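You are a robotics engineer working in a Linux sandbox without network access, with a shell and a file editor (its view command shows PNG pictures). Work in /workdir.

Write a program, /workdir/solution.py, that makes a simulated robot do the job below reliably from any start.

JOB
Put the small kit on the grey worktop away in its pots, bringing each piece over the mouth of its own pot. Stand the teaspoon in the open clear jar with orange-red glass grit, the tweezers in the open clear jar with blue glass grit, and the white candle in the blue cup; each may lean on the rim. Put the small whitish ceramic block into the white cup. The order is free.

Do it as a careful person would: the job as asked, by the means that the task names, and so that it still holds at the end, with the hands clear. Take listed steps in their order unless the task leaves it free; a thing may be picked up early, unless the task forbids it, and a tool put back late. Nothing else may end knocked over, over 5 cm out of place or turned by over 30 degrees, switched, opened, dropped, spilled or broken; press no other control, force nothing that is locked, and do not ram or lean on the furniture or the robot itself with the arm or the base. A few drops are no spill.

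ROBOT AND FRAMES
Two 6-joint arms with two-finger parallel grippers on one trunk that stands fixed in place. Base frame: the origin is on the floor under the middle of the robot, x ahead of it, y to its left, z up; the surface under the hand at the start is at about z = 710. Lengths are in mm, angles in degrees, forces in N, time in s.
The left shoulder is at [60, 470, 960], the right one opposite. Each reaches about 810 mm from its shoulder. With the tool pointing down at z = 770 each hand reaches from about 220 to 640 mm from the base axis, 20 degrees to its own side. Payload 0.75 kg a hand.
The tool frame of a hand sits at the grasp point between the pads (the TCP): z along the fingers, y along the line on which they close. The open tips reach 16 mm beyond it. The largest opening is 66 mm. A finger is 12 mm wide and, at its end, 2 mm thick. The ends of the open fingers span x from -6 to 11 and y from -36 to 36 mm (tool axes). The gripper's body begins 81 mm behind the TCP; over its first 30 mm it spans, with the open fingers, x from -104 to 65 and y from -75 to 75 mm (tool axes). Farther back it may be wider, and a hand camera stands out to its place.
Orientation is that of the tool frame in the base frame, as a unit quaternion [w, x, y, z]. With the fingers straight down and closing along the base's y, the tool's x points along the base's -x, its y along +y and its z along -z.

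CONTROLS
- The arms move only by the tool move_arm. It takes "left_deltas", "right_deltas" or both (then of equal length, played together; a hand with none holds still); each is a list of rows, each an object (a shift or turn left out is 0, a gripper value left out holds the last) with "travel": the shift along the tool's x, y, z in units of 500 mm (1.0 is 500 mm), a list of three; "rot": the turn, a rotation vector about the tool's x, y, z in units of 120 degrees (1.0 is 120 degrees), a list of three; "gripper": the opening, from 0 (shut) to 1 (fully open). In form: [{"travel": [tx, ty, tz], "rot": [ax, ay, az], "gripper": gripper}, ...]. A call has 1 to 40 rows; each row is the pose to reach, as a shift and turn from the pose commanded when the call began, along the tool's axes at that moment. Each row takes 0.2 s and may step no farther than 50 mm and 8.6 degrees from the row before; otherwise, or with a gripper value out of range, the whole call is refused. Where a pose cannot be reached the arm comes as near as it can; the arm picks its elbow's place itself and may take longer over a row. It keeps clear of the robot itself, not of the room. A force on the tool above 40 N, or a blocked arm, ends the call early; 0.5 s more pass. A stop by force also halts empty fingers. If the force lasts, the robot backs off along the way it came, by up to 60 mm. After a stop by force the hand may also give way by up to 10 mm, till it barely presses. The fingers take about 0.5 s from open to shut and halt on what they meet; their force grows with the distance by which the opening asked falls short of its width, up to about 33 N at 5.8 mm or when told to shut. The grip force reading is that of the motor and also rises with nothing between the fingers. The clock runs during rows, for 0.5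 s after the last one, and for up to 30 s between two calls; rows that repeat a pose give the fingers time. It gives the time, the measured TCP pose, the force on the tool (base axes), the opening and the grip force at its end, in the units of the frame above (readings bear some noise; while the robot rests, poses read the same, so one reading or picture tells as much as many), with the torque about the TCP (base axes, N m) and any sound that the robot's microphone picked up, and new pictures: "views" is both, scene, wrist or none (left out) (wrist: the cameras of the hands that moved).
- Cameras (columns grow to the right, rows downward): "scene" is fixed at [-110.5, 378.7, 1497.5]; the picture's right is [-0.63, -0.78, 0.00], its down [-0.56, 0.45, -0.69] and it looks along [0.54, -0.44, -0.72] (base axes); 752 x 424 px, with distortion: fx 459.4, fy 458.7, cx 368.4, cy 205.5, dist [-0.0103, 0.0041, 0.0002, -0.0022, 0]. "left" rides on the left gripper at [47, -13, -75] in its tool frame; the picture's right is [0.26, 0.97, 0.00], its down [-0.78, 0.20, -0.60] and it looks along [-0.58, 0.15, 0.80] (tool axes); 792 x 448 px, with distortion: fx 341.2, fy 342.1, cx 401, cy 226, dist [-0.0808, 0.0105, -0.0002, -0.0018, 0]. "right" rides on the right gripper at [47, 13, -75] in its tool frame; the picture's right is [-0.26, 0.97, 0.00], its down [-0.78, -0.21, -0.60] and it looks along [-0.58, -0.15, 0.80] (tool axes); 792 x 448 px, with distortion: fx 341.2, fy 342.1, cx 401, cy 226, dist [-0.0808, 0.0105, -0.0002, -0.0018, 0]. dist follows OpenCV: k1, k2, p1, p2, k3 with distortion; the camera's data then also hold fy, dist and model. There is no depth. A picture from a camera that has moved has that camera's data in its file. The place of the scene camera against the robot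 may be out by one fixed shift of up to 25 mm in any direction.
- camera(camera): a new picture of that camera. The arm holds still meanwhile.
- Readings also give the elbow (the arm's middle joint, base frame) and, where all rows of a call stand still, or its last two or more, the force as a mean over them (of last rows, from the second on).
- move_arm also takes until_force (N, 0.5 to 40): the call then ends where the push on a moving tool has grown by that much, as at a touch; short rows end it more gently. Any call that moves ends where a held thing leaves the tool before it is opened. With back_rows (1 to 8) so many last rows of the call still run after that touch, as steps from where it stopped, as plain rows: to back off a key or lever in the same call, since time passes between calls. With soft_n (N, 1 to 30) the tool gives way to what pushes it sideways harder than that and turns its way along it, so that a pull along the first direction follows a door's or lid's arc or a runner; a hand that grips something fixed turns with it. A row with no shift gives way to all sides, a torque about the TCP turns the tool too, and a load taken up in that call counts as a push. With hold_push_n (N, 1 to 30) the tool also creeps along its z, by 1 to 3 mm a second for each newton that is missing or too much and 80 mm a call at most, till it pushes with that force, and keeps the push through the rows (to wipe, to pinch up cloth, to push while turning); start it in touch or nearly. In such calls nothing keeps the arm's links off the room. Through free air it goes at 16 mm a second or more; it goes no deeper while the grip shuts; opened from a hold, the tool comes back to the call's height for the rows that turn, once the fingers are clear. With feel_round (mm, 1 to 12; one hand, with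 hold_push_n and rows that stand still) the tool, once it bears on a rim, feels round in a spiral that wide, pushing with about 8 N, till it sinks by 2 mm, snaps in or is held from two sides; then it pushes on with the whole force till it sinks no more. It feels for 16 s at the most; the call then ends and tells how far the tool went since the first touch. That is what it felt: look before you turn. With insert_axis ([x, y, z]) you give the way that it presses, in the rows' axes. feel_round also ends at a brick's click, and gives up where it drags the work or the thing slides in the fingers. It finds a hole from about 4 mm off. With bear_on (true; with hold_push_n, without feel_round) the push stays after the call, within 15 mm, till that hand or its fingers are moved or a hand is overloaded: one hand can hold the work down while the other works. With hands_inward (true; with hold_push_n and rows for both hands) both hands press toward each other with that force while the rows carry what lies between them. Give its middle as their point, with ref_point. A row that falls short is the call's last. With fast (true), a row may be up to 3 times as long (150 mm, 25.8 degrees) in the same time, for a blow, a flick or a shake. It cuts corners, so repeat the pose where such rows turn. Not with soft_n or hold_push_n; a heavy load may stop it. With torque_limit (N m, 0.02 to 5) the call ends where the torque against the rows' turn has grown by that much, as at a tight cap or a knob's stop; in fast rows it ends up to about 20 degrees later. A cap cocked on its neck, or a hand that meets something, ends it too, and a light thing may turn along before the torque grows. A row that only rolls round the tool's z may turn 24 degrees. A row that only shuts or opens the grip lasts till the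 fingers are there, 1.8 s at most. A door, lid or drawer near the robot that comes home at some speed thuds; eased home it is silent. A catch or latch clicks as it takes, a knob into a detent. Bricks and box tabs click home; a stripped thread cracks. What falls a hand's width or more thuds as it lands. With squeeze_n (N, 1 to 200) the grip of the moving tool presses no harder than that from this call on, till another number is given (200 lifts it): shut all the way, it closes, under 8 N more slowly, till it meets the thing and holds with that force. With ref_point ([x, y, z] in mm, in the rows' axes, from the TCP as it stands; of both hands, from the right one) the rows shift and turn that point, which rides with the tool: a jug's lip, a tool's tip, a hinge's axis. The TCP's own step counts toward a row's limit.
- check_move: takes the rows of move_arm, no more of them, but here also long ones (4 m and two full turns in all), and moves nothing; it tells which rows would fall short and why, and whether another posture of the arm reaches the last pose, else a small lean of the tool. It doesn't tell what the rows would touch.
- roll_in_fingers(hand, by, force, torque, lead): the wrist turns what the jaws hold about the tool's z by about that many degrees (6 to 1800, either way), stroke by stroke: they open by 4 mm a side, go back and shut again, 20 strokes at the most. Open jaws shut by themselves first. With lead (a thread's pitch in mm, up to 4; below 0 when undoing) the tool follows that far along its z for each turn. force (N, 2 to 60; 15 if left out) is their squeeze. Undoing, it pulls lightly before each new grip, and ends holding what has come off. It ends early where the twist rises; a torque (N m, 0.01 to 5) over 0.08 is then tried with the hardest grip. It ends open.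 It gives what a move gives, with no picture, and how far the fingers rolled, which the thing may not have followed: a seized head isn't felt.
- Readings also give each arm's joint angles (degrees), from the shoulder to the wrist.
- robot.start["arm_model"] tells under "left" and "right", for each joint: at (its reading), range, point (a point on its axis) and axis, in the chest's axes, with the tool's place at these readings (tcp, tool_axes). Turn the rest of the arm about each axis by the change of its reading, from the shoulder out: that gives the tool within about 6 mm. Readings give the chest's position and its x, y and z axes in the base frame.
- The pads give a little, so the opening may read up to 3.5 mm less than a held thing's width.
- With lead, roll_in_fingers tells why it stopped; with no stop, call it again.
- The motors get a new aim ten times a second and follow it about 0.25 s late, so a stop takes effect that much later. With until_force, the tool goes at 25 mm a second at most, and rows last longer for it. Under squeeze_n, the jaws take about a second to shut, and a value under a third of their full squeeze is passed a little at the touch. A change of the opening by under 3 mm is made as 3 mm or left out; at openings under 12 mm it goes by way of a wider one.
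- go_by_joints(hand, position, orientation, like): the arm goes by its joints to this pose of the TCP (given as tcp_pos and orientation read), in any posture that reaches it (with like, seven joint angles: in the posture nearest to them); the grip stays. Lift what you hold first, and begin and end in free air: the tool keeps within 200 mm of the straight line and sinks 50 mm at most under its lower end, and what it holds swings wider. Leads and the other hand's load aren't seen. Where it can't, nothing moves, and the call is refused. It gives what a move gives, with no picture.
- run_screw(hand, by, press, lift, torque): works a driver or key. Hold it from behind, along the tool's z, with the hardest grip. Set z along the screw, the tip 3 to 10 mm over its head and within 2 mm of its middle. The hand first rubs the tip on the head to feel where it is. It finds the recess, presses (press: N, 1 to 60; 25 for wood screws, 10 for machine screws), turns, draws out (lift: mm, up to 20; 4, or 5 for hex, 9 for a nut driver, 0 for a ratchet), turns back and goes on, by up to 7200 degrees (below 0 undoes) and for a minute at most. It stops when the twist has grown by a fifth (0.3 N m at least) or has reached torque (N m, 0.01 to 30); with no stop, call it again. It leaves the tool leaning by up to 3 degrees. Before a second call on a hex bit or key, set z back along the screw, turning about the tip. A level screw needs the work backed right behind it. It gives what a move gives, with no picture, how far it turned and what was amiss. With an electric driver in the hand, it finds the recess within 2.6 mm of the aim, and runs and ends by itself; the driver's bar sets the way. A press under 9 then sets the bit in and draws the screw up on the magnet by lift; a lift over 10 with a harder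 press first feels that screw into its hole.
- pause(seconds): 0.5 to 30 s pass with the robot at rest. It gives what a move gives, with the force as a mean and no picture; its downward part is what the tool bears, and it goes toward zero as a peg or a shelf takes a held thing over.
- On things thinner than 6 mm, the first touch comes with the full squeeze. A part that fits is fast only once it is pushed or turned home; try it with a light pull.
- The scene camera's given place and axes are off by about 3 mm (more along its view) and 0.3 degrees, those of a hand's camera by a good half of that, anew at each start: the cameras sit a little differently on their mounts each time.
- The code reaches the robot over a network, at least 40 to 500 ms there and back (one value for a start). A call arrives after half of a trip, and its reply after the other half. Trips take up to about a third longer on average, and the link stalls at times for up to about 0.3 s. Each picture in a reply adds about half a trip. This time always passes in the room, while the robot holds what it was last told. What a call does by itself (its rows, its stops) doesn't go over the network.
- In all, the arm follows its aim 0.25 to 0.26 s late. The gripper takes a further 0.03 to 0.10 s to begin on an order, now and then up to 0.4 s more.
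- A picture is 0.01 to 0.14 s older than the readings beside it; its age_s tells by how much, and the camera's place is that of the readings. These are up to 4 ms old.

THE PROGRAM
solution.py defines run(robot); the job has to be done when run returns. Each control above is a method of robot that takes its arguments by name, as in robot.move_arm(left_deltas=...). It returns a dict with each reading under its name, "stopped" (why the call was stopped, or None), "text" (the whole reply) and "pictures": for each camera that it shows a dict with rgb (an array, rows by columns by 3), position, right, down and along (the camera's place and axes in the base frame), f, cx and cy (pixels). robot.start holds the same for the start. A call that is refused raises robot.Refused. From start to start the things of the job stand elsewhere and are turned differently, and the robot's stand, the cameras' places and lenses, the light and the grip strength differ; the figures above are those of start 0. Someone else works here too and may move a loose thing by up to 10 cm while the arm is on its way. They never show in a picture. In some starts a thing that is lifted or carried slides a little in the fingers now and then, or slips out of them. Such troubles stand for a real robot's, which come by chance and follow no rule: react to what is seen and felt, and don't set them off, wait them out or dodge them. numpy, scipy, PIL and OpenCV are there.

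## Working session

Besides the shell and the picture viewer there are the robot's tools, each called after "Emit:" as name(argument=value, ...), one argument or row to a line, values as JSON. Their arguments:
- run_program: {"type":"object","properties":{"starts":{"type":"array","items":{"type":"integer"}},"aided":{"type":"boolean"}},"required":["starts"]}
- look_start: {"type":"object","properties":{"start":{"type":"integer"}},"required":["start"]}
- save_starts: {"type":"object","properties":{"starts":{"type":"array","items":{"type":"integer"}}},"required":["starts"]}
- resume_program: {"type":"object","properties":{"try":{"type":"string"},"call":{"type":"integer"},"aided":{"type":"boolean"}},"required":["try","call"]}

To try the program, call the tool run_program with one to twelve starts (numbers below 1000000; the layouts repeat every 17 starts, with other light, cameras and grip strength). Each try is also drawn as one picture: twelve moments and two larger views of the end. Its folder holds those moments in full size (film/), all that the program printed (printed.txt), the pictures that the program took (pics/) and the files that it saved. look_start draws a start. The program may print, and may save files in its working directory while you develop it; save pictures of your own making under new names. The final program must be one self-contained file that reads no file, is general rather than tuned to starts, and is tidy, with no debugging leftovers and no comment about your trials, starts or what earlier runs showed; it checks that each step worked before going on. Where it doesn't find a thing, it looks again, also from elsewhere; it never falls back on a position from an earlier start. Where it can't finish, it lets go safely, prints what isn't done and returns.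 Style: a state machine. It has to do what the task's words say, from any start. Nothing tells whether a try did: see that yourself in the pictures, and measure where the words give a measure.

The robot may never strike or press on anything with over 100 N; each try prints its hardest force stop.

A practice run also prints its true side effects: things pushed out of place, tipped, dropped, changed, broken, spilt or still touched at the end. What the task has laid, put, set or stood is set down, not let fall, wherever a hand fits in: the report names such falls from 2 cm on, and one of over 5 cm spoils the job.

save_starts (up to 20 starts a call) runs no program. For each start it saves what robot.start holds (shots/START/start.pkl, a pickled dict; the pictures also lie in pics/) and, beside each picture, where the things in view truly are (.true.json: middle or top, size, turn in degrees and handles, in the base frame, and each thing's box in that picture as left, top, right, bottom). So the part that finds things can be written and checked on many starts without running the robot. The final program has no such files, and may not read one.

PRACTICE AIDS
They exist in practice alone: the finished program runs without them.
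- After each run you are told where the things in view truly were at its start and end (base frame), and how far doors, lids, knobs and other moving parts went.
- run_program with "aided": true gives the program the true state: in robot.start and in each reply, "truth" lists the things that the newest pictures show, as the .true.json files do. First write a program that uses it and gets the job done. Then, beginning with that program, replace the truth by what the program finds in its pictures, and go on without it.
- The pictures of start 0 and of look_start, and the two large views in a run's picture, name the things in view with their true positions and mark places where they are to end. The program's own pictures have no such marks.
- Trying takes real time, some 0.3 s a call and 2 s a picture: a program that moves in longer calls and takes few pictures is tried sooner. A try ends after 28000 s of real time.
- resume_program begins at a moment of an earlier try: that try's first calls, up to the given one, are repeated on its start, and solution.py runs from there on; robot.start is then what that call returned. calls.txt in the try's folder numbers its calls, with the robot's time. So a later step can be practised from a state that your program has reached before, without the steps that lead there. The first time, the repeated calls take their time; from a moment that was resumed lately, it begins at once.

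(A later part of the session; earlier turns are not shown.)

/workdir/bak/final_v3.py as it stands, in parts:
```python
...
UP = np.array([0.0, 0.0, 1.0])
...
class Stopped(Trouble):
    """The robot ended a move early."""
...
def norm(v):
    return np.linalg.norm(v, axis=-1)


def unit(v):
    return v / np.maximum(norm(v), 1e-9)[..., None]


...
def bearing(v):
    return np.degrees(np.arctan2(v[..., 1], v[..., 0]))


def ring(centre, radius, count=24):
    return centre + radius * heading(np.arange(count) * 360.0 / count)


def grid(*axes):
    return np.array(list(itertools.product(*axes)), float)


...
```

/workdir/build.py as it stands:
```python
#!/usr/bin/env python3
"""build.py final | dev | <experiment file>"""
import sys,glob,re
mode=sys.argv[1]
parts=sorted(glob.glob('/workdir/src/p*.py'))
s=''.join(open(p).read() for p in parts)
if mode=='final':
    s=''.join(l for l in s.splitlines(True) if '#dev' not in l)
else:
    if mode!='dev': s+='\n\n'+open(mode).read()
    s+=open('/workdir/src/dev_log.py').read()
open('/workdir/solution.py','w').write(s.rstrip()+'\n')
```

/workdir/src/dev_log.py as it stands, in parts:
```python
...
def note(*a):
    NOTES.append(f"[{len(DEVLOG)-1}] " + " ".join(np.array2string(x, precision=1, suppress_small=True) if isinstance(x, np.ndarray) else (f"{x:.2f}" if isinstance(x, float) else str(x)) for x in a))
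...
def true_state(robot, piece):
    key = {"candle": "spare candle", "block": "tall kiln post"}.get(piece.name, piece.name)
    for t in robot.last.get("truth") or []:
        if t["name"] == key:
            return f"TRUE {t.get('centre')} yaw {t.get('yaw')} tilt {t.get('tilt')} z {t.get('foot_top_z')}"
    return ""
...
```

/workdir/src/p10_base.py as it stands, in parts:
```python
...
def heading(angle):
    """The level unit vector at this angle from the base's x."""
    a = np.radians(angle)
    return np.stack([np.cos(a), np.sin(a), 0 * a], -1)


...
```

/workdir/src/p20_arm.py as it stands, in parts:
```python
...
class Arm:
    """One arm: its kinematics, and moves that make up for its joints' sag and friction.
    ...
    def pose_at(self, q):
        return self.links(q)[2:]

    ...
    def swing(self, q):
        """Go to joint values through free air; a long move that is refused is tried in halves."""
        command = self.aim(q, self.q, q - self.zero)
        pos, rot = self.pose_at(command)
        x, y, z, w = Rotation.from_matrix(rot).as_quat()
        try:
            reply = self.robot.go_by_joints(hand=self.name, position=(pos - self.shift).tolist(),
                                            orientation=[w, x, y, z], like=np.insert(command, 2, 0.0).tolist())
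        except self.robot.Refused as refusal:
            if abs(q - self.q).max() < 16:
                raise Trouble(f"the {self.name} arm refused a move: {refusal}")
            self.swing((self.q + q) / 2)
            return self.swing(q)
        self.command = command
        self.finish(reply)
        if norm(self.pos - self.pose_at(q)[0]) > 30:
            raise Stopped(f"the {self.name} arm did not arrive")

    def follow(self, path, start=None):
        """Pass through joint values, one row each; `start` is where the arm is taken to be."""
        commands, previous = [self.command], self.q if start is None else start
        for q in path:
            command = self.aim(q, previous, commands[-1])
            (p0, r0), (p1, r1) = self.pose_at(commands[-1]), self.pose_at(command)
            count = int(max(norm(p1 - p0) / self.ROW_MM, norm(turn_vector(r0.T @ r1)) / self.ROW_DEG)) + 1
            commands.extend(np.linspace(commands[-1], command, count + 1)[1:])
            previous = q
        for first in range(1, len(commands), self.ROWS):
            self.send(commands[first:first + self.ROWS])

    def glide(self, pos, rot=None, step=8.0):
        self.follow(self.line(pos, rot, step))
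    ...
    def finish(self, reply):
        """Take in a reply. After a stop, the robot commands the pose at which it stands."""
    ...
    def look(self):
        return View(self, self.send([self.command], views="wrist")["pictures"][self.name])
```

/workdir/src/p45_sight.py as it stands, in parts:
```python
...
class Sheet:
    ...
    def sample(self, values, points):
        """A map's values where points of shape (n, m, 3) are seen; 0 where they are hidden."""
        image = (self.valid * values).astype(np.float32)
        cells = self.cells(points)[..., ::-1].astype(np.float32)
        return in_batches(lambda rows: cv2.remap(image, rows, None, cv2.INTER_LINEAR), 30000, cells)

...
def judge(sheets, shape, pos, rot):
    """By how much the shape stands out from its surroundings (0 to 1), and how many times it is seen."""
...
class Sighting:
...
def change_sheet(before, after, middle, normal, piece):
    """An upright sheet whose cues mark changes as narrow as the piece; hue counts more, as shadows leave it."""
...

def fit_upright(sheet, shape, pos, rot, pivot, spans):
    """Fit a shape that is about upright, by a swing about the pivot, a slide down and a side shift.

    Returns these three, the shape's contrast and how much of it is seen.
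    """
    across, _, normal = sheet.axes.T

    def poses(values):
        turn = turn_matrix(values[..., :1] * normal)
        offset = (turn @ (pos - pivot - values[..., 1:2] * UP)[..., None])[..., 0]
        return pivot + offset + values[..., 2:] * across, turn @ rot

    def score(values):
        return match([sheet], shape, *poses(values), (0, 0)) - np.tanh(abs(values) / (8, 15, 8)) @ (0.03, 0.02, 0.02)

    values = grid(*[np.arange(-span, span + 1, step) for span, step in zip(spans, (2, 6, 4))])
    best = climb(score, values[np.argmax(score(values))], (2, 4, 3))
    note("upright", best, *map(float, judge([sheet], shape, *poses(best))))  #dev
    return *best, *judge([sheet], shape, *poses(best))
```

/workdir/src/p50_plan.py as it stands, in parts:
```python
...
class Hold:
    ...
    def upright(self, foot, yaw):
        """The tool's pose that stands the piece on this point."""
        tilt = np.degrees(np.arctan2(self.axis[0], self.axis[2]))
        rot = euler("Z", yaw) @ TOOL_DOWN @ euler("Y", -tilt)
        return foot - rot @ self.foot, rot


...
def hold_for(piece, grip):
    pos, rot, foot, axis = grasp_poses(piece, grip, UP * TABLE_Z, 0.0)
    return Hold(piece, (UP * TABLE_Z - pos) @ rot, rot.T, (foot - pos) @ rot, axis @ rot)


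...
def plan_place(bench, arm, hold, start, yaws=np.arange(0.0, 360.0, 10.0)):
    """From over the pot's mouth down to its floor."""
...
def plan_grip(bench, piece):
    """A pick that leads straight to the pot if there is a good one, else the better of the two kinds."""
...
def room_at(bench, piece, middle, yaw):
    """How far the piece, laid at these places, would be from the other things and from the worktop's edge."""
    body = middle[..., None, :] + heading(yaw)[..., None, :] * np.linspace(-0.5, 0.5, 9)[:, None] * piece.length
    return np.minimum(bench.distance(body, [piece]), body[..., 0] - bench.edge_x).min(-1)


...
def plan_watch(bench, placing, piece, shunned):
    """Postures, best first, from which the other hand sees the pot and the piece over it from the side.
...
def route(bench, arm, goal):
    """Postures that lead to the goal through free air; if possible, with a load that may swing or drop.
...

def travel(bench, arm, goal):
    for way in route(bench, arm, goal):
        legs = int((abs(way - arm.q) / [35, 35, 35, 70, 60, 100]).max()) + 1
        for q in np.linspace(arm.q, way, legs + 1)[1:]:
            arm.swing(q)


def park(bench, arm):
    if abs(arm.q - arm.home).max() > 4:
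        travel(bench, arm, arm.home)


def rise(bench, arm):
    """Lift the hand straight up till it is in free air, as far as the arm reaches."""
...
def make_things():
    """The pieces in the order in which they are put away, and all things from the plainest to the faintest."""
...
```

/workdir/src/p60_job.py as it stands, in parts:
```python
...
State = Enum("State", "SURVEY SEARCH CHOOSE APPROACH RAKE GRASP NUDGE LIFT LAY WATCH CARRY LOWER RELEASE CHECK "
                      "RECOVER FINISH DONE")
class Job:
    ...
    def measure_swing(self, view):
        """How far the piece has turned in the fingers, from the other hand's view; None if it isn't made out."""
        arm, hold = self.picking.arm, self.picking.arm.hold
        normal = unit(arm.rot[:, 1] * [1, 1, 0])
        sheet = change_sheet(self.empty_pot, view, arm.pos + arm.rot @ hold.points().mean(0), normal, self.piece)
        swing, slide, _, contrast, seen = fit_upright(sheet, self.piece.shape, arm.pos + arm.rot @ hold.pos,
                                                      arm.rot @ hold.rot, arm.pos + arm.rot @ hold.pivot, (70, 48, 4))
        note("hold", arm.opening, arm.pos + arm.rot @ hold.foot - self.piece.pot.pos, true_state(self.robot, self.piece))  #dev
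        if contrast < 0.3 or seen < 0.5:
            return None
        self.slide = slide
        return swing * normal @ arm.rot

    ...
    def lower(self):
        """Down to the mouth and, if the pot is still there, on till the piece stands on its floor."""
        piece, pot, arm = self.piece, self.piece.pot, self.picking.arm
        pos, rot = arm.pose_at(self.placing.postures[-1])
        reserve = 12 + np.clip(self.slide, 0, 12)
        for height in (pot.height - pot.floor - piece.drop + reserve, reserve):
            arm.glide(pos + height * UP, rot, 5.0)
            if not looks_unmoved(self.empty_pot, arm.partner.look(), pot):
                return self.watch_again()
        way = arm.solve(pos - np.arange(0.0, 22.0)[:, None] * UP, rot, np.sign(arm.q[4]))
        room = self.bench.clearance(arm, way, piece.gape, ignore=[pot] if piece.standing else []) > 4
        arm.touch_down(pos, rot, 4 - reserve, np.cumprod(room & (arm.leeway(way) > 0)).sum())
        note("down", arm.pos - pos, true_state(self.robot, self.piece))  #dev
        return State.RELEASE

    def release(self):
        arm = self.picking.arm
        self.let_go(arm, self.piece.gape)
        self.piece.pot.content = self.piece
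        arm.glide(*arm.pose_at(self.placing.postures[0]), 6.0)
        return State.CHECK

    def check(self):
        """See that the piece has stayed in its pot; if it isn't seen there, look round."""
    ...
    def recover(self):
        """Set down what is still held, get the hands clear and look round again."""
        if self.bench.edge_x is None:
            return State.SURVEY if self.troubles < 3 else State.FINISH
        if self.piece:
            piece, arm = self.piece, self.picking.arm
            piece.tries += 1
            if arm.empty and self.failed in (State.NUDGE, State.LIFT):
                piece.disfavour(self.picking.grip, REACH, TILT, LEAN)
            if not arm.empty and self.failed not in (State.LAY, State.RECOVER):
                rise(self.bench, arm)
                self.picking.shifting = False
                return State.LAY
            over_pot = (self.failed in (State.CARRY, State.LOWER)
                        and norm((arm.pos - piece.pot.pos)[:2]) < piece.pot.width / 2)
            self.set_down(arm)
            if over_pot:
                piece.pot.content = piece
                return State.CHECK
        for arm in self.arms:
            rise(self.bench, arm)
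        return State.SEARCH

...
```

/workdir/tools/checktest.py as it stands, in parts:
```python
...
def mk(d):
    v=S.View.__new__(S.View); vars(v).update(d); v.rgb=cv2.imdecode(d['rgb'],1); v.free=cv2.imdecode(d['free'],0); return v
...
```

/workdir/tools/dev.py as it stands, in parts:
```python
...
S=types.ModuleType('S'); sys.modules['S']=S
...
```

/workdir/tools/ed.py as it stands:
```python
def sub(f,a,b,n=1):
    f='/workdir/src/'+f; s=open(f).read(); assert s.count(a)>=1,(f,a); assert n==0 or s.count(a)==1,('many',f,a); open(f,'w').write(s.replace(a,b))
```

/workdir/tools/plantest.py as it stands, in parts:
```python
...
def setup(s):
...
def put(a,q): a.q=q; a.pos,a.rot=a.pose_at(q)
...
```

```bash
cd /workdir && export OMP_NUM_THREADS=1 && cat > /tmp/e.py <<'E'
import sys; sys.path.insert(0,'tools')
from ed import sub
sub('p50_plan.py', '''def travel(bench, arm, goal):
    for way in route(bench, arm, goal):
        legs = int((abs(way - arm.q) / [35, 35, 35, 70, 60, 100]).max()) + 1
        for q in np.linspace(arm.q, way, legs + 1)[1:]:
            arm.swing(q)
''', '''def travel(bench, arm, goal):
    move = arm.ease if arm.hold else arm.swing
    for way in route(bench, arm, goal):
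        legs = int((abs(way - arm.q) / [35, 35, 35, 70, 60, 100]).max()) + 1
        for q in np.linspace(arm.q, way, legs + 1)[1:]:
            move(q)
''')
sub('p20_arm.py', '''        self.command = command
        self.finish(reply)
        if norm(self.pos - self.pose_at(q)[0]) > 30:
            raise Stopped(f"the {self.name} arm did not arrive")
''', '''        self.command = command
        self.finish(reply)
        self.confirm_arrival(q)

    def ease(self, q):
        """Go to joint values so slowly that a load which slips isn't thrown. Rows can't pass a straight wrist."""
        rows = int(max(norm(self.pose_at(q)[0] - self.pos) / 18, abs(q - self.q).max() / 6)) + 1
        path = np.linspace(self.q, q, rows + 1)
        if abs(path[:, 4] - self.zero[4]).min() < 10:
            return self.swing(q)
        self.follow(path[1:])
        self.confirm_arrival(q)

    def confirm_arrival(self, q):
        note("arrival", self.q - q) if self.hold else None  #dev
        if norm(self.pos - self.pose_at(q)[0]) > 30:
            raise Stopped(f"the {self.name} arm did not arrive")
''')
sub('p60_job.py', '''        piece, pot, arm = self.piece, self.piece.pot, self.picking.arm
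        rise(self.bench, arm)
        park(self.bench, arm)
        view = arm.partner.look()
        park(self.bench, arm.partner)
        foot = pot.pos + pot.floor * UP
        sheet = change_sheet(self.empty_pot, view, foot + piece.span / 2 * UP,
                             unit((view.pos - foot) * [1, 1, 0]), piece)
        if piece.standing:
            top = ring(foot + (piece.drop + piece.span) * UP, piece.width / 2)
            contrast = sheet.sample(sheet.cues["pale"], top[None]).mean()
        else:
            hold = hold_for(piece, self.picking.grip)
            pos, rot = hold.upright(foot, bearing(arm.pose_at(self.placing.postures[0])[1][:, 1]) - 90)
            contrast = fit_upright(sheet, piece.shape, pos + rot @ hold.pos, rot @ hold.rot, foot, (36, 6, 20))[3]
        note("check", float(contrast), true_state(self.robot, piece))  #dev
        if contrast < 0.3:
            return State.SEARCH
        self.confirmed.add(piece)
        return State.CHOOSE
''', '''        piece, arm = self.piece, self.picking.arm
        rise(self.bench, arm)
        park(self.bench, arm)
        if shows_in_pot(self.empty_pot, arm.partner.look(), piece):
            self.confirmed.add(piece)
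        note("check", float(piece in self.confirmed), true_state(self.robot, piece))  #dev
        park(self.bench, arm.partner)
        return State.CHOOSE if piece in self.confirmed else State.SEARCH
''')
sub('p60_job.py', '''        swing, slide, _, contrast, seen = fit_upright(sheet, self.piece.shape, arm.pos + arm.rot @ hold.pos,
                                                      arm.rot @ hold.rot, arm.pos + arm.rot @ hold.pivot, (70, 48, 4))
''', '''        swing, slide, contrast, seen = fit_upright(sheet, self.piece.shape, arm.pos + arm.rot @ hold.pos,
                                                   arm.rot @ hold.rot, arm.pos + arm.rot @ hold.pivot)
''')
sub('p45_sight.py', '''def fit_upright(sheet, shape, pos, rot, pivot, spans):
    """Fit a shape that is about upright, by a swing about the pivot, a slide down and a side shift.

    Returns these three, the shape's contrast and how much of it is seen.
    """''', '''def shows_in_pot(before, after, piece):
    """Whether a view shows the piece in its pot, against a view of the empty pot from the same place.

    A block changes the look of the mouth. A long piece shows as a line from the floor out through the mouth;
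    only its upper part is looked at, as a label or the wall may hide the rest.
    """
    pot = piece.pot
    foot = pot.pos + pot.floor * UP
    sheet = change_sheet(before, after, foot + piece.span / 2 * UP, unit((after.pos - foot) * [1, 1, 0]), piece)
    changed, across = partial(sheet.sample, sheet.cues["pale"]), sheet.axes[:, 0]
    if piece.standing:
        note("top", float(changed(ring(foot + (piece.drop + piece.span) * UP, piece.width / 2)[None]).mean()))  #dev
        return changed(ring(foot + (piece.drop + piece.span) * UP, piece.width / 2)[None]).mean() > 0.22
    low, high = grid(*[np.arange(-pot.mouth, pot.mouth, 1.5)] * 2).T[..., None, None] * across
    slope = unit(high - low + (pot.height - pot.floor) * UP)
    lines = foot + low + np.linspace(0.6, 0.92, 24)[:, None] * piece.span * slope
    left, line, right = (changed(lines + flank * across).mean(1) for flank in (-16, 0, 16))
    note("line", float((line - np.maximum(left, right)).max()))  #dev
    return (line - np.maximum(left, right)).max() > 0.5


def fit_upright(sheet, shape, pos, rot, pivot):
    """Fit a shape that is about upright, by a swing about the pivot, a slide down and a side shift.

    Returns the swing, the slide, the shape's contrast and how much of it is seen.
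    """''')
sub('p45_sight.py', '''    values = grid(*[np.arange(-span, span + 1, step) for span, step in zip(spans, (2, 6, 4))])
''', '''    values = grid(np.arange(-70, 71, 2), np.arange(-48, 49, 6), (-4, 0, 4))
''')
sub('p45_sight.py', '''    return *best, *judge([sheet], shape, *poses(best))
''', '''    return *best[:2], *judge([sheet], shape, *poses(best))
''')
E
python /tmp/e.py && cat > /tmp/b.py <<'E'
import sys; sys.path.insert(0,'/workdir/tools')
from checktest import *
out=[]; S.note=lambda *a: out.append('%.2f'%a[1])
for c in sorted(C,key=lambda c:c['name']):
    p={p.name:p for p in S.make_things()[0]}[c['name']]; p.pot.pos=c['pot']
    assert S.shows_in_pot(mk(c['before']),mk(c['after']),p)
print(*out)
E
python /tmp/b.py && ./build.py dev
```

```text
0.94 0.56 0.37 0.83 0.92 0.83 0.34 0.44 0.99 1.00 0.98 0.98 0.98 0.99 1.00 1.00 0.99 0.72 0.71 0.93 0.62 0.82 0.69 0.79 0.94 0.85 0.96 0.97 0.88 0.96 0.97 0.99 0.89 0.99 0.82
```

Emit:
run_program(
  starts=[1029,1028,1024,1014,1041,1030],
  aided=true,
)

```text
start 1029: the program ran to its end; ended at 792 s after 478 calls; force stops 0; side effects: none; picture: runs/037_start1029/film.png
truly, at the start (base frame, mm): teaspoon middle [262.0, -55.0, 717.0], turned -98.0 degrees; jar use orange top [448.0, -32.0, 714.0], turned -114.0 degrees; tweezers middle [298.0, 212.0, 711.0], turned 120.0 degrees; jar use blue top [412.0, 121.0, 714.0], turned -2.0 degrees; spare candle middle [303.0, 330.0, 719.0], turned -90.0 degrees; cup top [448.0, 351.0, 714.0], turned -63.0 degrees; tall kiln post middle [358.0, -333.0, 735.0], turned -25.0 degrees; mixing cup middle [384.0, -189.0, 738.0], turned -49.0 degrees; jar lid middle [650.0, 239.0, 968.0], turned -109.0 degrees; frit stock jar middle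 [643.0, 154.0, 1065.0], turned -104.0 degrees; frit stock jar middle [654.0, 229.0, 1065.0], turned -82.0 degrees; frit stock jar middle [649.0, 310.0, 1065.0], turned -84.0 degrees; jar lid middle [654.0, 159.0, 968.0], turned -94.0 degrees; jar lid middle [651.0, 318.0, 968.0], turned -98.0 degrees; frit stock jar middle [650.0, 239.0, 916.0], turned -109.0 degrees; frit jar middle [412.0, 121.0, 767.0], turned -2.0 degrees
truly, at the end (base frame, mm): teaspoon middle [463.0, -35.0, 789.0], turned 180.0 degrees; jar use orange top [448.0, -32.0, 714.0], turned -114.0 degrees; tweezers middle [422.0, 131.0, 791.0], turned -123.0 degrees; jar use blue top [412.0, 121.0, 714.0], turned -2.0 degrees; spare candle middle [451.0, 351.0, 781.0], turned 116.0 degrees; cup top [449.0, 351.0, 714.0], turned -63.0 degrees; tall kiln post middle [389.0, -187.0, 739.0], turned -11.0 degrees; mixing cup middle [385.0, -188.0, 738.0], turned -49.0 degrees; frit stock jar middle [649.0, 310.0, 1065.0], turned -84.0 degrees; jar lid middle [643.0, -293.0, 1012.0], turned -86.0 degrees; jar lid middle [651.0, 397.0, 1117.0], turned -89.0 degrees; powder stock jar middle [651.0, -259.0, 1137.0], turned -105.0 degrees; frit stock jar middle [651.0, 397.0, 1065.0], turned -89.0 degrees; frit stock jar middle [650.0, 324.0, 1213.0], turned -88.0 degrees; jar lid middle [651.0, -407.0, 1012.0], turned -92.0 degrees; frit stock jar middle [650.0, 411.0, 1213.0], turned -103.0 degrees
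truly, parts that move: tweezers arm turns from 0 (shut) to 4 (open) degrees: -0 at the start, -0 to -0 on the way, -0 at the end
approach: the tweezers may have been moved
approach: the teaspoon may have been moved
approach: the blue cup may have been moved

start 1028: the program ran to its end; ended at 695 s after 480 calls; force stops 0; side effects: none; picture: runs/037_start1028/film.png
truly, at the start (base frame, mm): teaspoon middle [340.0, 6.0, 717.0], turned -121.0 degrees; jar use orange top [463.0, 19.0, 714.0], turned -83.0 degrees; tweezers middle [339.0, 226.0, 711.0], turned -107.0 degrees; jar use blue top [425.0, 134.0, 714.0], turned 155.0 degrees; spare candle middle [303.0, 330.0, 719.0], turned -90.0 degrees; cup top [478.0, 280.0, 714.0], turned -26.0 degrees; tall kiln post middle [328.0, -201.0, 735.0], turned -130.0 degrees; mixing cup middle [478.0, -108.0, 738.0], turned 161.0 degrees; jar lid middle [655.0, 404.0, 968.0], turned -104.0 degrees; frit stock jar middle [651.0, 397.0, 1065.0], turned -89.0 degrees; jar lid middle [651.0, 318.0, 968.0], turned -98.0 degrees; frit stock jar middle [649.0, 310.0, 1065.0], turned -84.0 degrees; frit stock jar middle [655.0, 404.0, 916.0], turned -104.0 degrees; jar lid middle [651.0, 493.0, 968.0], turned -101.0 degrees; frit stock jar middle [650.0, 484.0, 1065.0], turned -91.0 degrees; frit stock jar middle [651.0, 318.0, 916.0], turned -98.0 degrees
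truly, at the end (base frame, mm): teaspoon middle [451.0, 19.0, 783.0], turned 9.0 degrees; jar use orange top [463.0, 19.0, 714.0], turned -83.0 degrees; tweezers middle [424.0, 121.0, 791.0], turned 68.0 degrees; jar use blue top [425.0, 134.0, 714.0], turned 155.0 degrees; spare candle middle [488.0, 278.0, 781.0], turned 54.0 degrees; cup top [480.0, 279.0, 714.0], turned -26.0 degrees; tall kiln post middle [476.0, -108.0, 742.0], turned 177.0 degrees; mixing cup middle [478.0, -109.0, 738.0], turned 159.0 degrees; powder stock jar middle [654.0, -333.0, 1137.0], turned -108.0 degrees; frit stock jar middle [649.0, 310.0, 1065.0], turned -84.0 degrees; jar lid middle [643.0, -293.0, 1012.0], turned -86.0 degrees; frit stock jar middle [651.0, 397.0, 1065.0], turned -89.0 degrees; powder stock jar middle [651.0, -259.0, 1137.0], turned -105.0 degrees; powder stock jar middle [654.0, -413.0, 1137.0], turned -111.0 degrees; frit stock jar middle [650.0, 324.0, 1213.0], turned -88.0 degrees; jar lid middle [654.0, -333.0, 1189.0], turned -108.0 degrees
truly, parts that move: tweezers arm turns from 0 (shut) to 4 (open) degrees: -0 at the start, -0 to -0 on the way, -0 at the end
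lift: stopped in row 8 (right hand): the held thing left the tool; the commanded pose is now the measured one
approach: the teaspoon may have been moved

start 1024: the program ran to its end; ended at 649 s after 422 calls; force stops 0; side effects: none; picture: runs/037_start1024/film.png
truly, at the start (base frame, mm): teaspoon middle [324.0, 70.0, 717.0], turned 97.0 degrees; jar use orange top [450.0, -16.0, 714.0], turned -101.0 degrees; tweezers middle [281.0, 240.0, 711.0], turned 178.0 degrees; jar use blue top [422.0, 110.0, 714.0], turned 125.0 degrees; spare candle middle [303.0, 330.0, 719.0], turned -90.0 degrees; cup top [442.0, 296.0, 714.0], turned -2.0 degrees; tall kiln post middle [299.0, -102.0, 735.0], turned 63.0 degrees; mixing cup middle [447.0, -270.0, 738.0], turned 7.0 degrees; jar lid middle [651.0, 318.0, 968.0], turned -98.0 degrees; frit stock jar middle [649.0, 310.0, 1065.0], turned -84.0 degrees; frit stock jar middle [651.0, 397.0, 1065.0], turned -89.0 degrees; jar lid middle [655.0, 404.0, 968.0], turned -104.0 degrees; jar lid middle [650.0, 239.0, 968.0], turned -109.0 degrees; frit stock jar middle [651.0, 318.0, 916.0], turned -98.0 degrees; frit stock jar middle [654.0, 229.0, 1065.0], turned -82.0 degrees; frit stock jar middle [655.0, 404.0, 916.0], turned -104.0 degrees
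truly, at the end (base frame, mm): teaspoon middle [447.0, -29.0, 784.0], turned 85.0 degrees; jar use orange top [450.0, -16.0, 714.0], turned -101.0 degrees; tweezers middle [437.0, 108.0, 792.0], turned 171.0 degrees; jar use blue top [422.0, 110.0, 714.0], turned 125.0 degrees; spare candle middle [451.0, 297.0, 781.0], turned 104.0 degrees; cup top [443.0, 296.0, 714.0], turned -2.0 degrees; tall kiln post middle [452.0, -268.0, 739.0], turned 38.0 degrees; mixing cup middle [448.0, -270.0, 738.0], turned 7.0 degrees; powder stock jar middle [654.0, -333.0, 1137.0], turned -108.0 degrees; jar lid middle [643.0, -293.0, 1012.0], turned -86.0 degrees; frit stock jar middle [649.0, 310.0, 1065.0], turned -84.0 degrees; powder stock jar middle [651.0, -259.0, 1137.0], turned -105.0 degrees; frit stock jar middle [651.0, 397.0, 1065.0], turned -89.0 degrees; frit stock jar middle [650.0, 324.0, 1213.0], turned -88.0 degrees; jar lid middle [654.0, -333.0, 1189.0], turned -108.0 degrees; jar lid middle [651.0, -259.0, 1189.0], turned -105.0 degrees
truly, parts that move: tweezers arm turns from 0 (shut) to 4 (open) degrees: -0 at the start, -0 to -0 on the way, -0 at the end
lift: stopped in row 7 (right hand): the held thing left the tool; the commanded pose is now the measured one

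start 1014: the program ran to its end; ended at 680 s after 450 calls; force stops 0; side effects: none; picture: runs/037_start1014/film.png
truly, at the start (base frame, mm): teaspoon middle [347.0, 41.0, 717.0], turned 79.0 degrees; jar use orange top [485.0, -13.0, 714.0], turned 69.0 degrees; tweezers middle [527.0, 352.0, 711.0], turned 3.0 degrees; jar use blue top [514.0, 91.0, 714.0], turned -134.0 degrees; spare candle middle [353.0, 330.0, 719.0], turned -90.0 degrees; cup top [503.0, 273.0, 714.0], turned 154.0 degrees; tall kiln post middle [369.0, -250.0, 735.0], turned -140.0 degrees; mixing cup middle [495.0, -144.0, 738.0], turned 53.0 degrees; mixing cup middle [503.0, 273.0, 738.0], turned 154.0 degrees; frit jar middle [485.0, -13.0, 767.0], turned 69.0 degrees; tweezers arm middle [539.0, 353.0, 715.0], turned to -0.0 degrees (shut 0.0, open 4.0); frit jar middle [514.0, 91.0, 767.0], turned -134.0 degrees; jar lid middle [701.0, 318.0, 968.0], turned -98.0 degrees; jar lid middle [700.0, 239.0, 968.0], turned -109.0 degrees; frit stock jar middle [699.0, 310.0, 1065.0], turned -84.0 degrees; frit stock jar middle [701.0, 318.0, 916.0], turned -98.0 degrees
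truly, at the end (base frame, mm): teaspoon middle [480.0, -4.0, 786.0], turned -60.0 degrees; jar use orange top [485.0, -13.0, 714.0], turned 69.0 degrees; tweezers middle [529.0, 93.0, 791.0], turned -172.0 degrees; jar use blue top [514.0, 91.0, 714.0], turned -134.0 degrees; spare candle middle [507.0, 272.0, 781.0], turned 107.0 degrees; cup top [505.0, 272.0, 714.0], turned 154.0 degrees; tall kiln post middle [501.0, -143.0, 739.0], turned 140.0 degrees; mixing cup middle [496.0, -143.0, 738.0], turned 53.0 degrees; powder stock jar middle [704.0, -333.0, 1137.0], turned -108.0 degrees; jar lid middle [693.0, -293.0, 1012.0], turned -86.0 degrees; powder stock jar middle [701.0, -259.0, 1137.0], turned -105.0 degrees; jar lid middle [699.0, 310.0, 1117.0], turned -84.0 degrees; jar lid middle [701.0, -407.0, 1012.0], turned -92.0 degrees; frit stock jar middle [699.0, 310.0, 1065.0], turned -84.0 degrees; jar lid middle [701.0, -259.0, 1189.0], turned -105.0 degrees; frit stock jar middle [701.0, 397.0, 1065.0], turned -89.0 degrees
truly, parts that move: tweezers arm turns from 0 (shut) to 4 (open) degrees: -0 at the start, -0 to -0 on the way, -0 at the end
lift: stopped in row 9 (right hand): the held thing left the tool; the commanded pose is now the measured one
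lower: stopped in row 1 (right hand): the held thing left the tool; the commanded pose is now the measured one
approach: the candle may have been moved

start 1041: the program ran to its end; ended at 939 s after 532 calls; force stops 0; side effects: none; picture: runs/037_start1041/film.png
truly, at the start (base frame, mm): teaspoon middle [324.0, 70.0, 717.0], turned 97.0 degrees; jar use orange top [450.0, -16.0, 714.0], turned -101.0 degrees; tweezers middle [281.0, 240.0, 711.0], turned 178.0 degrees; jar use blue top [422.0, 110.0, 714.0], turned 126.0 degrees; spare candle middle [303.0, 330.0, 719.0], turned -90.0 degrees; cup top [442.0, 296.0, 714.0], turned -2.0 degrees; tall kiln post middle [299.0, -102.0, 735.0], turned 63.0 degrees; mixing cup middle [447.0, -270.0, 738.0], turned 7.0 degrees; mixing cup middle [442.0, 296.0, 738.0], turned -2.0 degrees; jar lid middle [651.0, 318.0, 968.0], turned -98.0 degrees; frit stock jar middle [649.0, 310.0, 1065.0], turned -84.0 degrees; jar lid middle [650.0, 239.0, 968.0], turned -109.0 degrees; frit stock jar middle [651.0, 318.0, 916.0], turned -98.0 degrees; jar lid middle [655.0, 404.0, 968.0], turned -104.0 degrees; frit stock jar middle [650.0, 239.0, 916.0], turned -109.0 degrees; frit stock jar middle [651.0, 397.0, 1065.0], turned -89.0 degrees
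truly, at the end (base frame, mm): teaspoon middle [459.0, -15.0, 783.0], turned -146.0 degrees; jar use orange top [450.0, -16.0, 714.0], turned -101.0 degrees; tweezers middle [421.0, 97.0, 790.0], turned 85.0 degrees; jar use blue top [422.0, 110.0, 714.0], turned 126.0 degrees; spare candle middle [445.0, 295.0, 781.0], turned 100.0 degrees; tall kiln post middle [452.0, -274.0, 742.0], turned 149.0 degrees; mixing cup middle [452.0, -274.0, 738.0], turned 8.0 degrees; jar lid middle [649.0, 310.0, 1117.0], turned -84.0 degrees; powder stock jar middle [654.0, -333.0, 1137.0], turned -108.0 degrees; jar lid middle [643.0, -293.0, 1012.0], turned -86.0 degrees; frit stock jar middle [649.0, 310.0, 1065.0], turned -84.0 degrees; powder stock jar middle [651.0, -259.0, 1137.0], turned -105.0 degrees; powder stock jar middle [654.0, -413.0, 1137.0], turned -111.0 degrees; frit stock jar middle [651.0, 397.0, 1065.0], turned -89.0 degrees; jar lid middle [654.0, -333.0, 1189.0], turned -108.0 degrees; jar lid middle [651.0, -407.0, 1012.0], turned -92.0 degrees
truly, parts that move: tweezers arm turns from 0 (shut) to 4 (open) degrees: -0 at the start, -0 to -0 on the way, -0 at the end
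lift: stopped in row 12 (right hand): the held thing left the tool; the commanded pose is now the measured one
watch: no view of the white cup
approach: the teaspoon may have been moved

start 1030: the program ran to its end; ended at 644 s after 414 calls; force stops 0; side effects: none; picture: runs/037_start1030/film.png
truly, at the start (base frame, mm): teaspoon middle [275.0, 42.0, 717.0], turned -77.0 degrees; jar use orange top [457.0, -34.0, 714.0], turned -164.0 degrees; tweezers middle [344.0, 175.0, 711.0], turned -102.0 degrees; jar use blue top [445.0, 93.0, 714.0], turned -127.0 degrees; spare candle middle [303.0, 330.0, 719.0], turned -90.0 degrees; cup top [462.0, 325.0, 714.0], turned -95.0 degrees; tall kiln post middle [482.0, -223.0, 735.0], turned -39.0 degrees; mixing cup middle [352.0, -156.0, 738.0], turned -135.0 degrees; frit stock jar middle [649.0, 310.0, 1065.0], turned -84.0 degrees; frit stock jar middle [654.0, 229.0, 1065.0], turned -82.0 degrees; jar lid middle [649.0, 310.0, 1117.0], turned -84.0 degrees; jar lid middle [654.0, 229.0, 1117.0], turned -82.0 degrees; frit stock jar middle [643.0, 154.0, 1065.0], turned -104.0 degrees; jar lid middle [650.0, 239.0, 968.0], turned -109.0 degrees; jar lid middle [651.0, 318.0, 968.0], turned -98.0 degrees; jar lid middle [643.0, 154.0, 1117.0], turned -104.0 degrees
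truly, at the end (base frame, mm): teaspoon middle [443.0, -32.0, 787.0], turned -25.0 degrees; jar use orange top [457.0, -34.0, 714.0], turned -164.0 degrees; tweezers middle [446.0, 78.0, 792.0], turned 76.0 degrees; jar use blue top [445.0, 93.0, 714.0], turned -127.0 degrees; spare candle middle [467.0, 324.0, 781.0], turned 115.0 degrees; cup top [464.0, 324.0, 714.0], turned -95.0 degrees; tall kiln post middle [359.0, -157.0, 739.0], turned -30.0 degrees; mixing cup middle [353.0, -155.0, 738.0], turned -135.0 degrees; jar lid middle [649.0, 310.0, 1117.0], turned -84.0 degrees; frit stock jar middle [649.0, 310.0, 1065.0], turned -84.0 degrees; jar lid middle [651.0, 397.0, 1117.0], turned -89.0 degrees; frit stock jar middle [651.0, 397.0, 1065.0], turned -89.0 degrees; frit stock jar middle [650.0, 324.0, 1213.0], turned -88.0 degrees; jar lid middle [643.0, -293.0, 1012.0], turned -86.0 degrees; frit stock jar middle [650.0, 411.0, 1213.0], turned -103.0 degrees; jar lid middle [654.0, 229.0, 1117.0], turned -82.0 degrees
truly, parts that move: tweezers arm turns from 0 (shut) to 4 (open) degrees: -0 at the start, -0 to -0 on the way, -0 at the end
approach: the white cup may have been moved
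```

```bash
cd /workdir && ./build.py final; cat runs/037_*/notes.txt | grep arrival | sed 's/.*arrival //' | tr -d '[]' | awk '{for(i=1;i<=6;i++){a=$i<0?-$i:$i; if(a>m[i])m[i]=a}} END{print NR,m[1],m[2],m[3],m[4],m[5],m[6]}'; cat runs/037_*/notes.txt | grep -E "\] (top|line) " | awk '{printf "%s %s; ",$2,$3}'; echo; grep -B14 -A12 "STATE RECOVER" runs/037_start1014/notes.txt | sed -n 29,70p | cut -c1-170; echo ======; grep -E "STATE|TROUBLE|plan|placing|white cup|find block|REFUSED|route" runs/037_start1041/notes.txt | head -60 | cut -c1-160
```

```text
78 0.3 0.9 1 2.1 0.6 2.4
top 0.88; line 0.94; line 0.67; line 0.99; top 0.70; line 0.84; line 0.97; line 1.00; top 0.57; line 0.94; line 0.66; line 0.94; top 0.56; line 0.99; line 0.63; line 1.00; top 0.56; line 0.93; line 0.60; line 1.00; top 0.66; line 0.97; line 0.71; line 0.99; 
[308] unmoved 2955 0.75
[309] touch -8.00 [-0.  -0.9  6.3] [-12.2 -10.4   5.6]
[310] touch -6.30 [-0.   0.1  5.2] [-12.5 -10.2   5.3]
[311] touch -4.60 [0.5 0.4 3.9] [-11.4  -8.7   4.8]
[312] touch -2.90 [0.5 0.5 2.2] [-10.9  -8.8   4.6]
[313] touch -1.20 [ 1.1  1.  -0.1] [-12.1  -9.7   5.2]
[314] touch 0.50 [ 1.3  1.  -1.3] [-9.8 -9.8  5.8]
[315] touch 2.20 [ 1.7  1.3 -1.4] [-4.1 -4.6  4.8]
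[316] touch 3.90 [ 1.6  1.3 -3.3] [-7.  -6.5  5.4]
[317] touch 5.60 [ 1.5  1.1 -4.8] [-6.7 -5.2  5.6]
[318] touch 7.30 [ 1.6  1.1 -6.1] [-7.1 -6.   5.4]
[319] touch 9.00 [ 1.6  1.2 -7.2] [-7.2 -5.9  5.2]
[320] STOPPED move_arm stopped in row 1 (right hand): the held thing left the tool; the commanded pose is now the measured one
[320] TROUBLE stopped in row 1 (right hand): the held thing left the tool; the commanded pose is now the measured one
[320] STATE RECOVER teaspoon
[322] STATE CHECK teaspoon
[326] line 0.67
[326] check 1.00 TRUE [480.0, -4.0, 786.0] yaw -60.0 tilt 88 z [715.0, 857.0]
[329] STATE CHOOSE teaspoon
[329] plan candle left [ 0.  85.  25.  12.   1.  38.   0.   1.8] 18.21 False
[329] STATE APPROACH candle
[334] at 90.00 [-0.7  0.9  0.1] TRUE [353.0, 330.0, 719.0] yaw -90.0 tilt 90 z [709.0, 729.0]
[334] recheck candle 90.00 [-1.7 -0.3  0.1] 0.96 0.54 -0.07 
[336] at 32 [ 0.9 -1.8 -0.1] TRUE [353.0, 330.0, 719.0] yaw -90.0 tilt 90 z [709.0, 729.0]
[336] recheck candle 32 [ 0.  -0.2 -0.2] 0.95 0.78 0.05 DOUBT
[336] TROUBLE the candle may have been moved
[336] STATE RECOVER candle
[339] STATE SEARCH candle
[371] find jar with orange-red grit 0 [487.4 -15.3   0. ] [-3.3  7.8  8. ]
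[371] find jar with blue grit 0 [516.4  89.2   0. ] [-1.8  6.6  4.5]
[371] find blue cup 0 [506.7 271.9   0. ] [-2.6  8.5  7.3]
[371] find white cup 0 [ 498.4 -144.9    0. ] [-1.5  9.1  6.2]
[371] find candle 0 [358.4 328.8 359.5] [0.2 9.2 6.5]
[371] lost block 0.00
[371] lost tweezers -0.00
[371] lost teaspoon 0.11
[371] STATE CHOOSE candle
[371] plan candle left [ 0.  85.  25.  12.   1.  38.   0.   1.8] 18.19 False
[371] STATE APPROACH candle
======
[0] STATE SURVEY 
[98] find white cup 0 [ 454.1 -272.4    0. ] [-2.4  8.   6.8]
[98] find block 0 [ 303.3 -101.4   62.6] [2.9 9.5 6.4]
[98] STATE CHOOSE 
[98] plan block right [ 1. 48.  0.  0.  0. 46.  0.  0.] 23.91 False
[98] STATE APPROACH block
[102] recheck white cup block [ 5.3 -3.   0. ] 0.79 1.00 0.21 
[106] STATE GRASP block
[108] STATE LIFT block
[109] TROUBLE stopped in row 12 (right hand): the held thing left the tool; the commanded pose is now the measured one
[109] STATE RECOVER block
[111] STATE SEARCH block
[142] find white cup 0 [ 455.  -272.2    0. ] [-2.6  7.3  7. ]
[142] find block 1 [305.7 -30.9  48.5] [3.4 9.7 7.8]
[142] STATE CHOOSE block
[142] plan block right [ 0. 28.  0.  0.  1. 46.  0.  0.] 22.47 False
[142] STATE APPROACH block
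[151] STATE GRASP block
[153] STATE LIFT block
[154] STATE WATCH block
[154] placing 24.17 [ 26.5  28.6  96.8   0.   54.5 -23.5]
[155] TROUBLE no view of the white cup
[155] STATE RECOVER block
[155] STATE LAY block
[167] STATE SEARCH block
[199] find white cup 0 [ 454.8 -272.2    0. ] [-2.5  7.3  7. ]
[199] find block 1 [ 316.8 -106.8   90.3] [3.7 9.6 7.6]
[199] STATE CHOOSE block
[199] plan block right [ 0. 28.  0.  0.  1. 46.  0.  0.] 23.92 False
[199] STATE APPROACH block
[207] STATE GRASP block
[209] STATE LIFT block
[210] STATE WATCH block
[210] placing 24.43 [ 26.5  28.6  96.9   0.   54.5 -33.5]
[214] recheck white cup ('watch', 0) [-1.8 -4.3  0. ] 0.64 1.00 0.23 
[214] STATE CARRY block
[214] route 4 (22, 10, 50)
[221] STATE LOWER block
[235] STATE RELEASE block
[238] STATE CHECK block
[242] STATE CHOOSE block
[242] plan tweezers left [  0. 150.  10.   0.   0.  33.   0.   5.] 16.18 False
[242] STATE APPROACH tweezers
[250] STATE GRASP tweezers
[255] STATE LIFT tweezers
[257] STATE WATCH tweezers
[257] placing 22.43 [  20.1   25.2   97.9   87.    76.1 -121.9]
[261] STATE CARRY tweezers
[261] route 4 (22, 10, 50)
[274] STATE LOWER tweezers
[293] STATE RELEASE tweezers
[296] STATE CHECK tweezers
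[301] STATE CHOOSE tweezers
[301] plan teaspoon right [  0.   90.   24.  -10.    0.   28.    0.    5.9] 14.42 True
[301] STATE APPROACH teaspoon
[310] STATE GRASP teaspoon
[321] STATE NUDGE teaspoon
[332] STATE CHOOSE teaspoon
[332] plan teaspoon right [  0. 125.  25.   0.   1.  28.   0.   0.] 17.72 False
[332] STATE APPROACH teaspoon
```

```bash
cd /workdir && cat tools/plantest.py | cut -c1-260; head -30 tools/movetest.py | cut -c1-220
```

```text
import sys; sys.path.insert(0,'/workdir/tools')
from dev import *
import time
def setup(s):
    rob=Rob(); rob.start=pickle.load(open(f'/workdir/shots/{s}/start.pkl','rb')); J=S.Job(rob); b=J.bench
    for a in J.arms: a.q=a.home; a.pos,a.rot=a.pose_at(a.q)
    T=truth_of(s)
    for t in b.things:
        if t.name in T: t.put(np.r_[T[t.name]['c'][:2],T[t.name]['yaw']+(90 if t.name=='candle' else 0)])
        else: t.pos=np.array({12:[530,200,710.],13:[498,106,710.]}[s])
    b.shelf_x=T['candle']['c'][0]+297; b.edge_x=b.shelf_x-375
    for a in J.arms: a.follow=lambda path,a=a:len(path) and put(a,path[-1])
    return J
def put(a,q): a.q=q; a.pos,a.rot=a.pose_at(q)
N=[]
S.note=lambda *a:N.append(a)
def go(b,a,q):
    N.clear(); r=S.route(b,a,q); put(a,q); w=N[-1][2] if N else None
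    return str(len(r))+('' if w is None or w[1]>0 else '*' if w[0]>10 else '**')
def play(J,verbose=True):
    b=J.bench; out=[]
    for _ in range(9):
        if J.choose().name!='APPROACH': break
        p,pl=J.piece,J.picking; a=pl.arm; o=p.name[:4]+f" {a.name[0]}{pl.grip[:7 if pl.grip[6] else 6].astype(int)} {pl.merit:.0f}"
        try:
            go(b,a.partner,a.partner.home); a.opening=pl.grip[5]; R=[go(b,a,pl.postures[0])]; nb=pl.nearby; p0=(p.pos,p.yaw); a.hold=S.hold_for(p,pl.grip); p.pos=None; a.opening=10; S.rise(b,a)
            if nb:
                m,y=nb; put(a,a.solve(*S.grasp_poses(p,pl.grip,m,y)[:2],np.sign(a.q[4]))); a.hold=None; p.put(np.r_[m[:2],y]); p.shifted+=1; S.rise(b,a); o+=f" NUDGE {(m-p0[0])[:2].astype(int)} {y-p0[1]:.0f}"
            elif pl.shifting:
                la,m,y=S.plan_lay(b,a,p,pl.grip); R+=[go(b,a,la)]; p.put(np.r_[m[:2],y]); p.shifted+=1; a.hold=None; o+=f" SHIFT->{m[:2].astype(int)} {y:.0f}"
            else:
                pc=S.plan_place(b,a,a.hold,a.q); W=S.plan_watch(b,pc,p,[]); o+=f" w{len(W)}"
                R+=[go(b,a.partner,W[0]),go(b,a,pc.postures[0])]; a.hold=None; p.pot.content=p; a.opening=p.gape; S.rise(b,a); R+=[go(b,a,a.home),go(b,a.partner,a.partner.home)]
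            o+=' '+''.join(R)
        except (S.Trouble,IndexError) as t: o+=f' !!{t}'; out.append(o); break
        out.append(' '.join(o.split()))
    return ' | '.join(out)+(' LEFT' if any(p.pot.content is None for p in J.pieces) else '')
if __name__=='__main__':
  for s in map(int,sys.argv[1:]):
    t0=time.time(); print(s,play(setup(s)),round(time.time()-t0,1),flush=True)
import sys; sys.path.insert(0,'/workdir/tools')
from dev import *
rng=np.random.default_rng(0); R=[]
for run in sys.argv[2:]:
    b,T,out=data(run); common=None; known={}
    for o in out:
        if run=='011_start3' and o['i']>390: continue
        known.update(o['T'])
        for n,t in T.items():
            t.pos=None
            if n in known and (isinstance(t,S.Pot) or known[n][3]<740 and known[n][4] in(0,90)): t.put(known[n][:3]+(0 if common is None else common))
        if common is None:
            sh=[S.worktop_sheet(b,v) for v in o['views']]; E=[]
            for n,t in T.items():
                if isinstance(t,S.Pot) and t.pos is not None: S.hide_others(b,sh,t); E.append(S.refine(sh,t.shape,known[n][:3],9).place[:2]-known[n][:2])
            common=np.r_[np.median(E,0),0]
        if o['kind']=='sweep': continue
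        sh=S.worktop_sheet(b,o['views'][0]); p=T[o['name']]
        L=[p.pot] if o['kind']=='watch' else [p]+([t for t in T.values() if isinstance(t,S.Pot)] if o['h']==90 else [])
        for t in L:
            if t.pos is None or t.name=='candle' and run=='011_start4' and o['i']>410: continue
            true=np.r_[t.pos[:2],t.yaw]; S.hide_others(b,[sh],t)
            for d in (0,15,25,40,70):
                pl=true+d*S.heading(rng.random()*360)
                if isinstance(t,S.Piece) and d and rng.random()<.5: pl=true+d*S.heading(t.yaw+rng.choice([0,180])+rng.normal()*5)
                t.put(pl); s,m=S.recheck(b,sh,t); t.put(true)
                if s is None:
                    if d==0: break
                    R.append((run,o['i'],o['kind'],t.name,d,0,1,0,-1)); continue
                R.append((run,o['i'],o['kind'],t.name,d,*map(float,S.EXTRA['re'])))
```

```bash
cd /workdir && export OMP_NUM_THREADS=1 && cat > tools/watchtest.py <<'E'
import sys; sys.path.insert(0,'/workdir/tools')
from plantest import *
def views(b,a,p):
    pc=S.plan_place(b,a,a.hold,a.q)
    if pc.merit==-np.inf: return 'NOPLACE'
    W=S.plan_watch(b,pc,p,[])
    for k,q in enumerate(W[:12]):
        try: S.route(b,a.partner,q)
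        except S.Trouble: continue
        old=a.partner.q; put(a.partner,q)
        try: S.route(b,a,pc.postures[0]); return None
        except S.Trouble: return 'NOCARRY'
        finally: put(a.partner,old)
    return f'NOVIEW{len(W)}'
t0=time.time(); n=0
for seed in range(int(sys.argv[1]),10**6,2):
    if time.time()-t0>float(sys.argv[2]): break
    rng=np.random.default_rng(seed); J=setup(seed%17); b=J.bench; k=rng.integers(4); p=J.pieces[k]
    for o in J.pieces[:k]: o.pot.content=o; o.pos=None
    t=p if rng.random()<.6 else p.pot
    if t.name=='block' and rng.random()<.5: vars(t).update(t.forms[1])
    for _ in range(50):
        m=t.pos+rng.uniform(40,100)*S.heading(rng.uniform(0,360)); y=t.yaw+rng.normal()*25
        if S.room_at(b,t,m,np.array(y))>(20 if t is p else 50): break
    else: continue
    t.put(np.r_[m[:2],y]); pl=S.plan_grip(b,p)
    if pl.merit==-np.inf: print(seed,t.name,m[:2],'NOGRIP',flush=True); continue
    if pl.shifting:
        if t is not p and max(S.plan_place(b,a,S.hold_for(p,g),a.home).merit for a in J.arms for g in p.grips)<8: print(seed,t.name,m[:2],'POORPLACE',b.shelf_x,flush=True)
        continue
    a=pl.arm; put(a,pl.postures[0]); a.hold=S.hold_for(p,pl.grip); p.pos=None; a.opening=10; S.rise(b,a); n+=1
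    r=views(b,a,p)
    if r: put(a,a.home); print(seed,t.name,m[:2],a.name,r,'-> parked:',views(b,a,p),flush=True)
print('cases',n)
E
(python tools/watchtest.py 0 480 > /tmp/w0.txt 2>&1 &  python tools/watchtest.py 1 480 > /tmp/w1.txt 2>&1; wait); cat /tmp/w0.txt /tmp/w1.txt | cut -c1-150 | head -70
```

```text
148 block [ 438.4 -148.5] right NOVIEW0 -> parked: None
310 white cup [ 414.4 -343.4] right NOVIEW0 -> parked: None
378 teaspoon [371.3  61.8] NOGRIP
cases 263
157 white cup [ 468.3 -210. ] right NOVIEW0 -> parked: None
259 block [269.5 -27.9] right NOVIEW0 -> parked: None
439 tweezers [478.3 204.2] NOGRIP
cases 264
```

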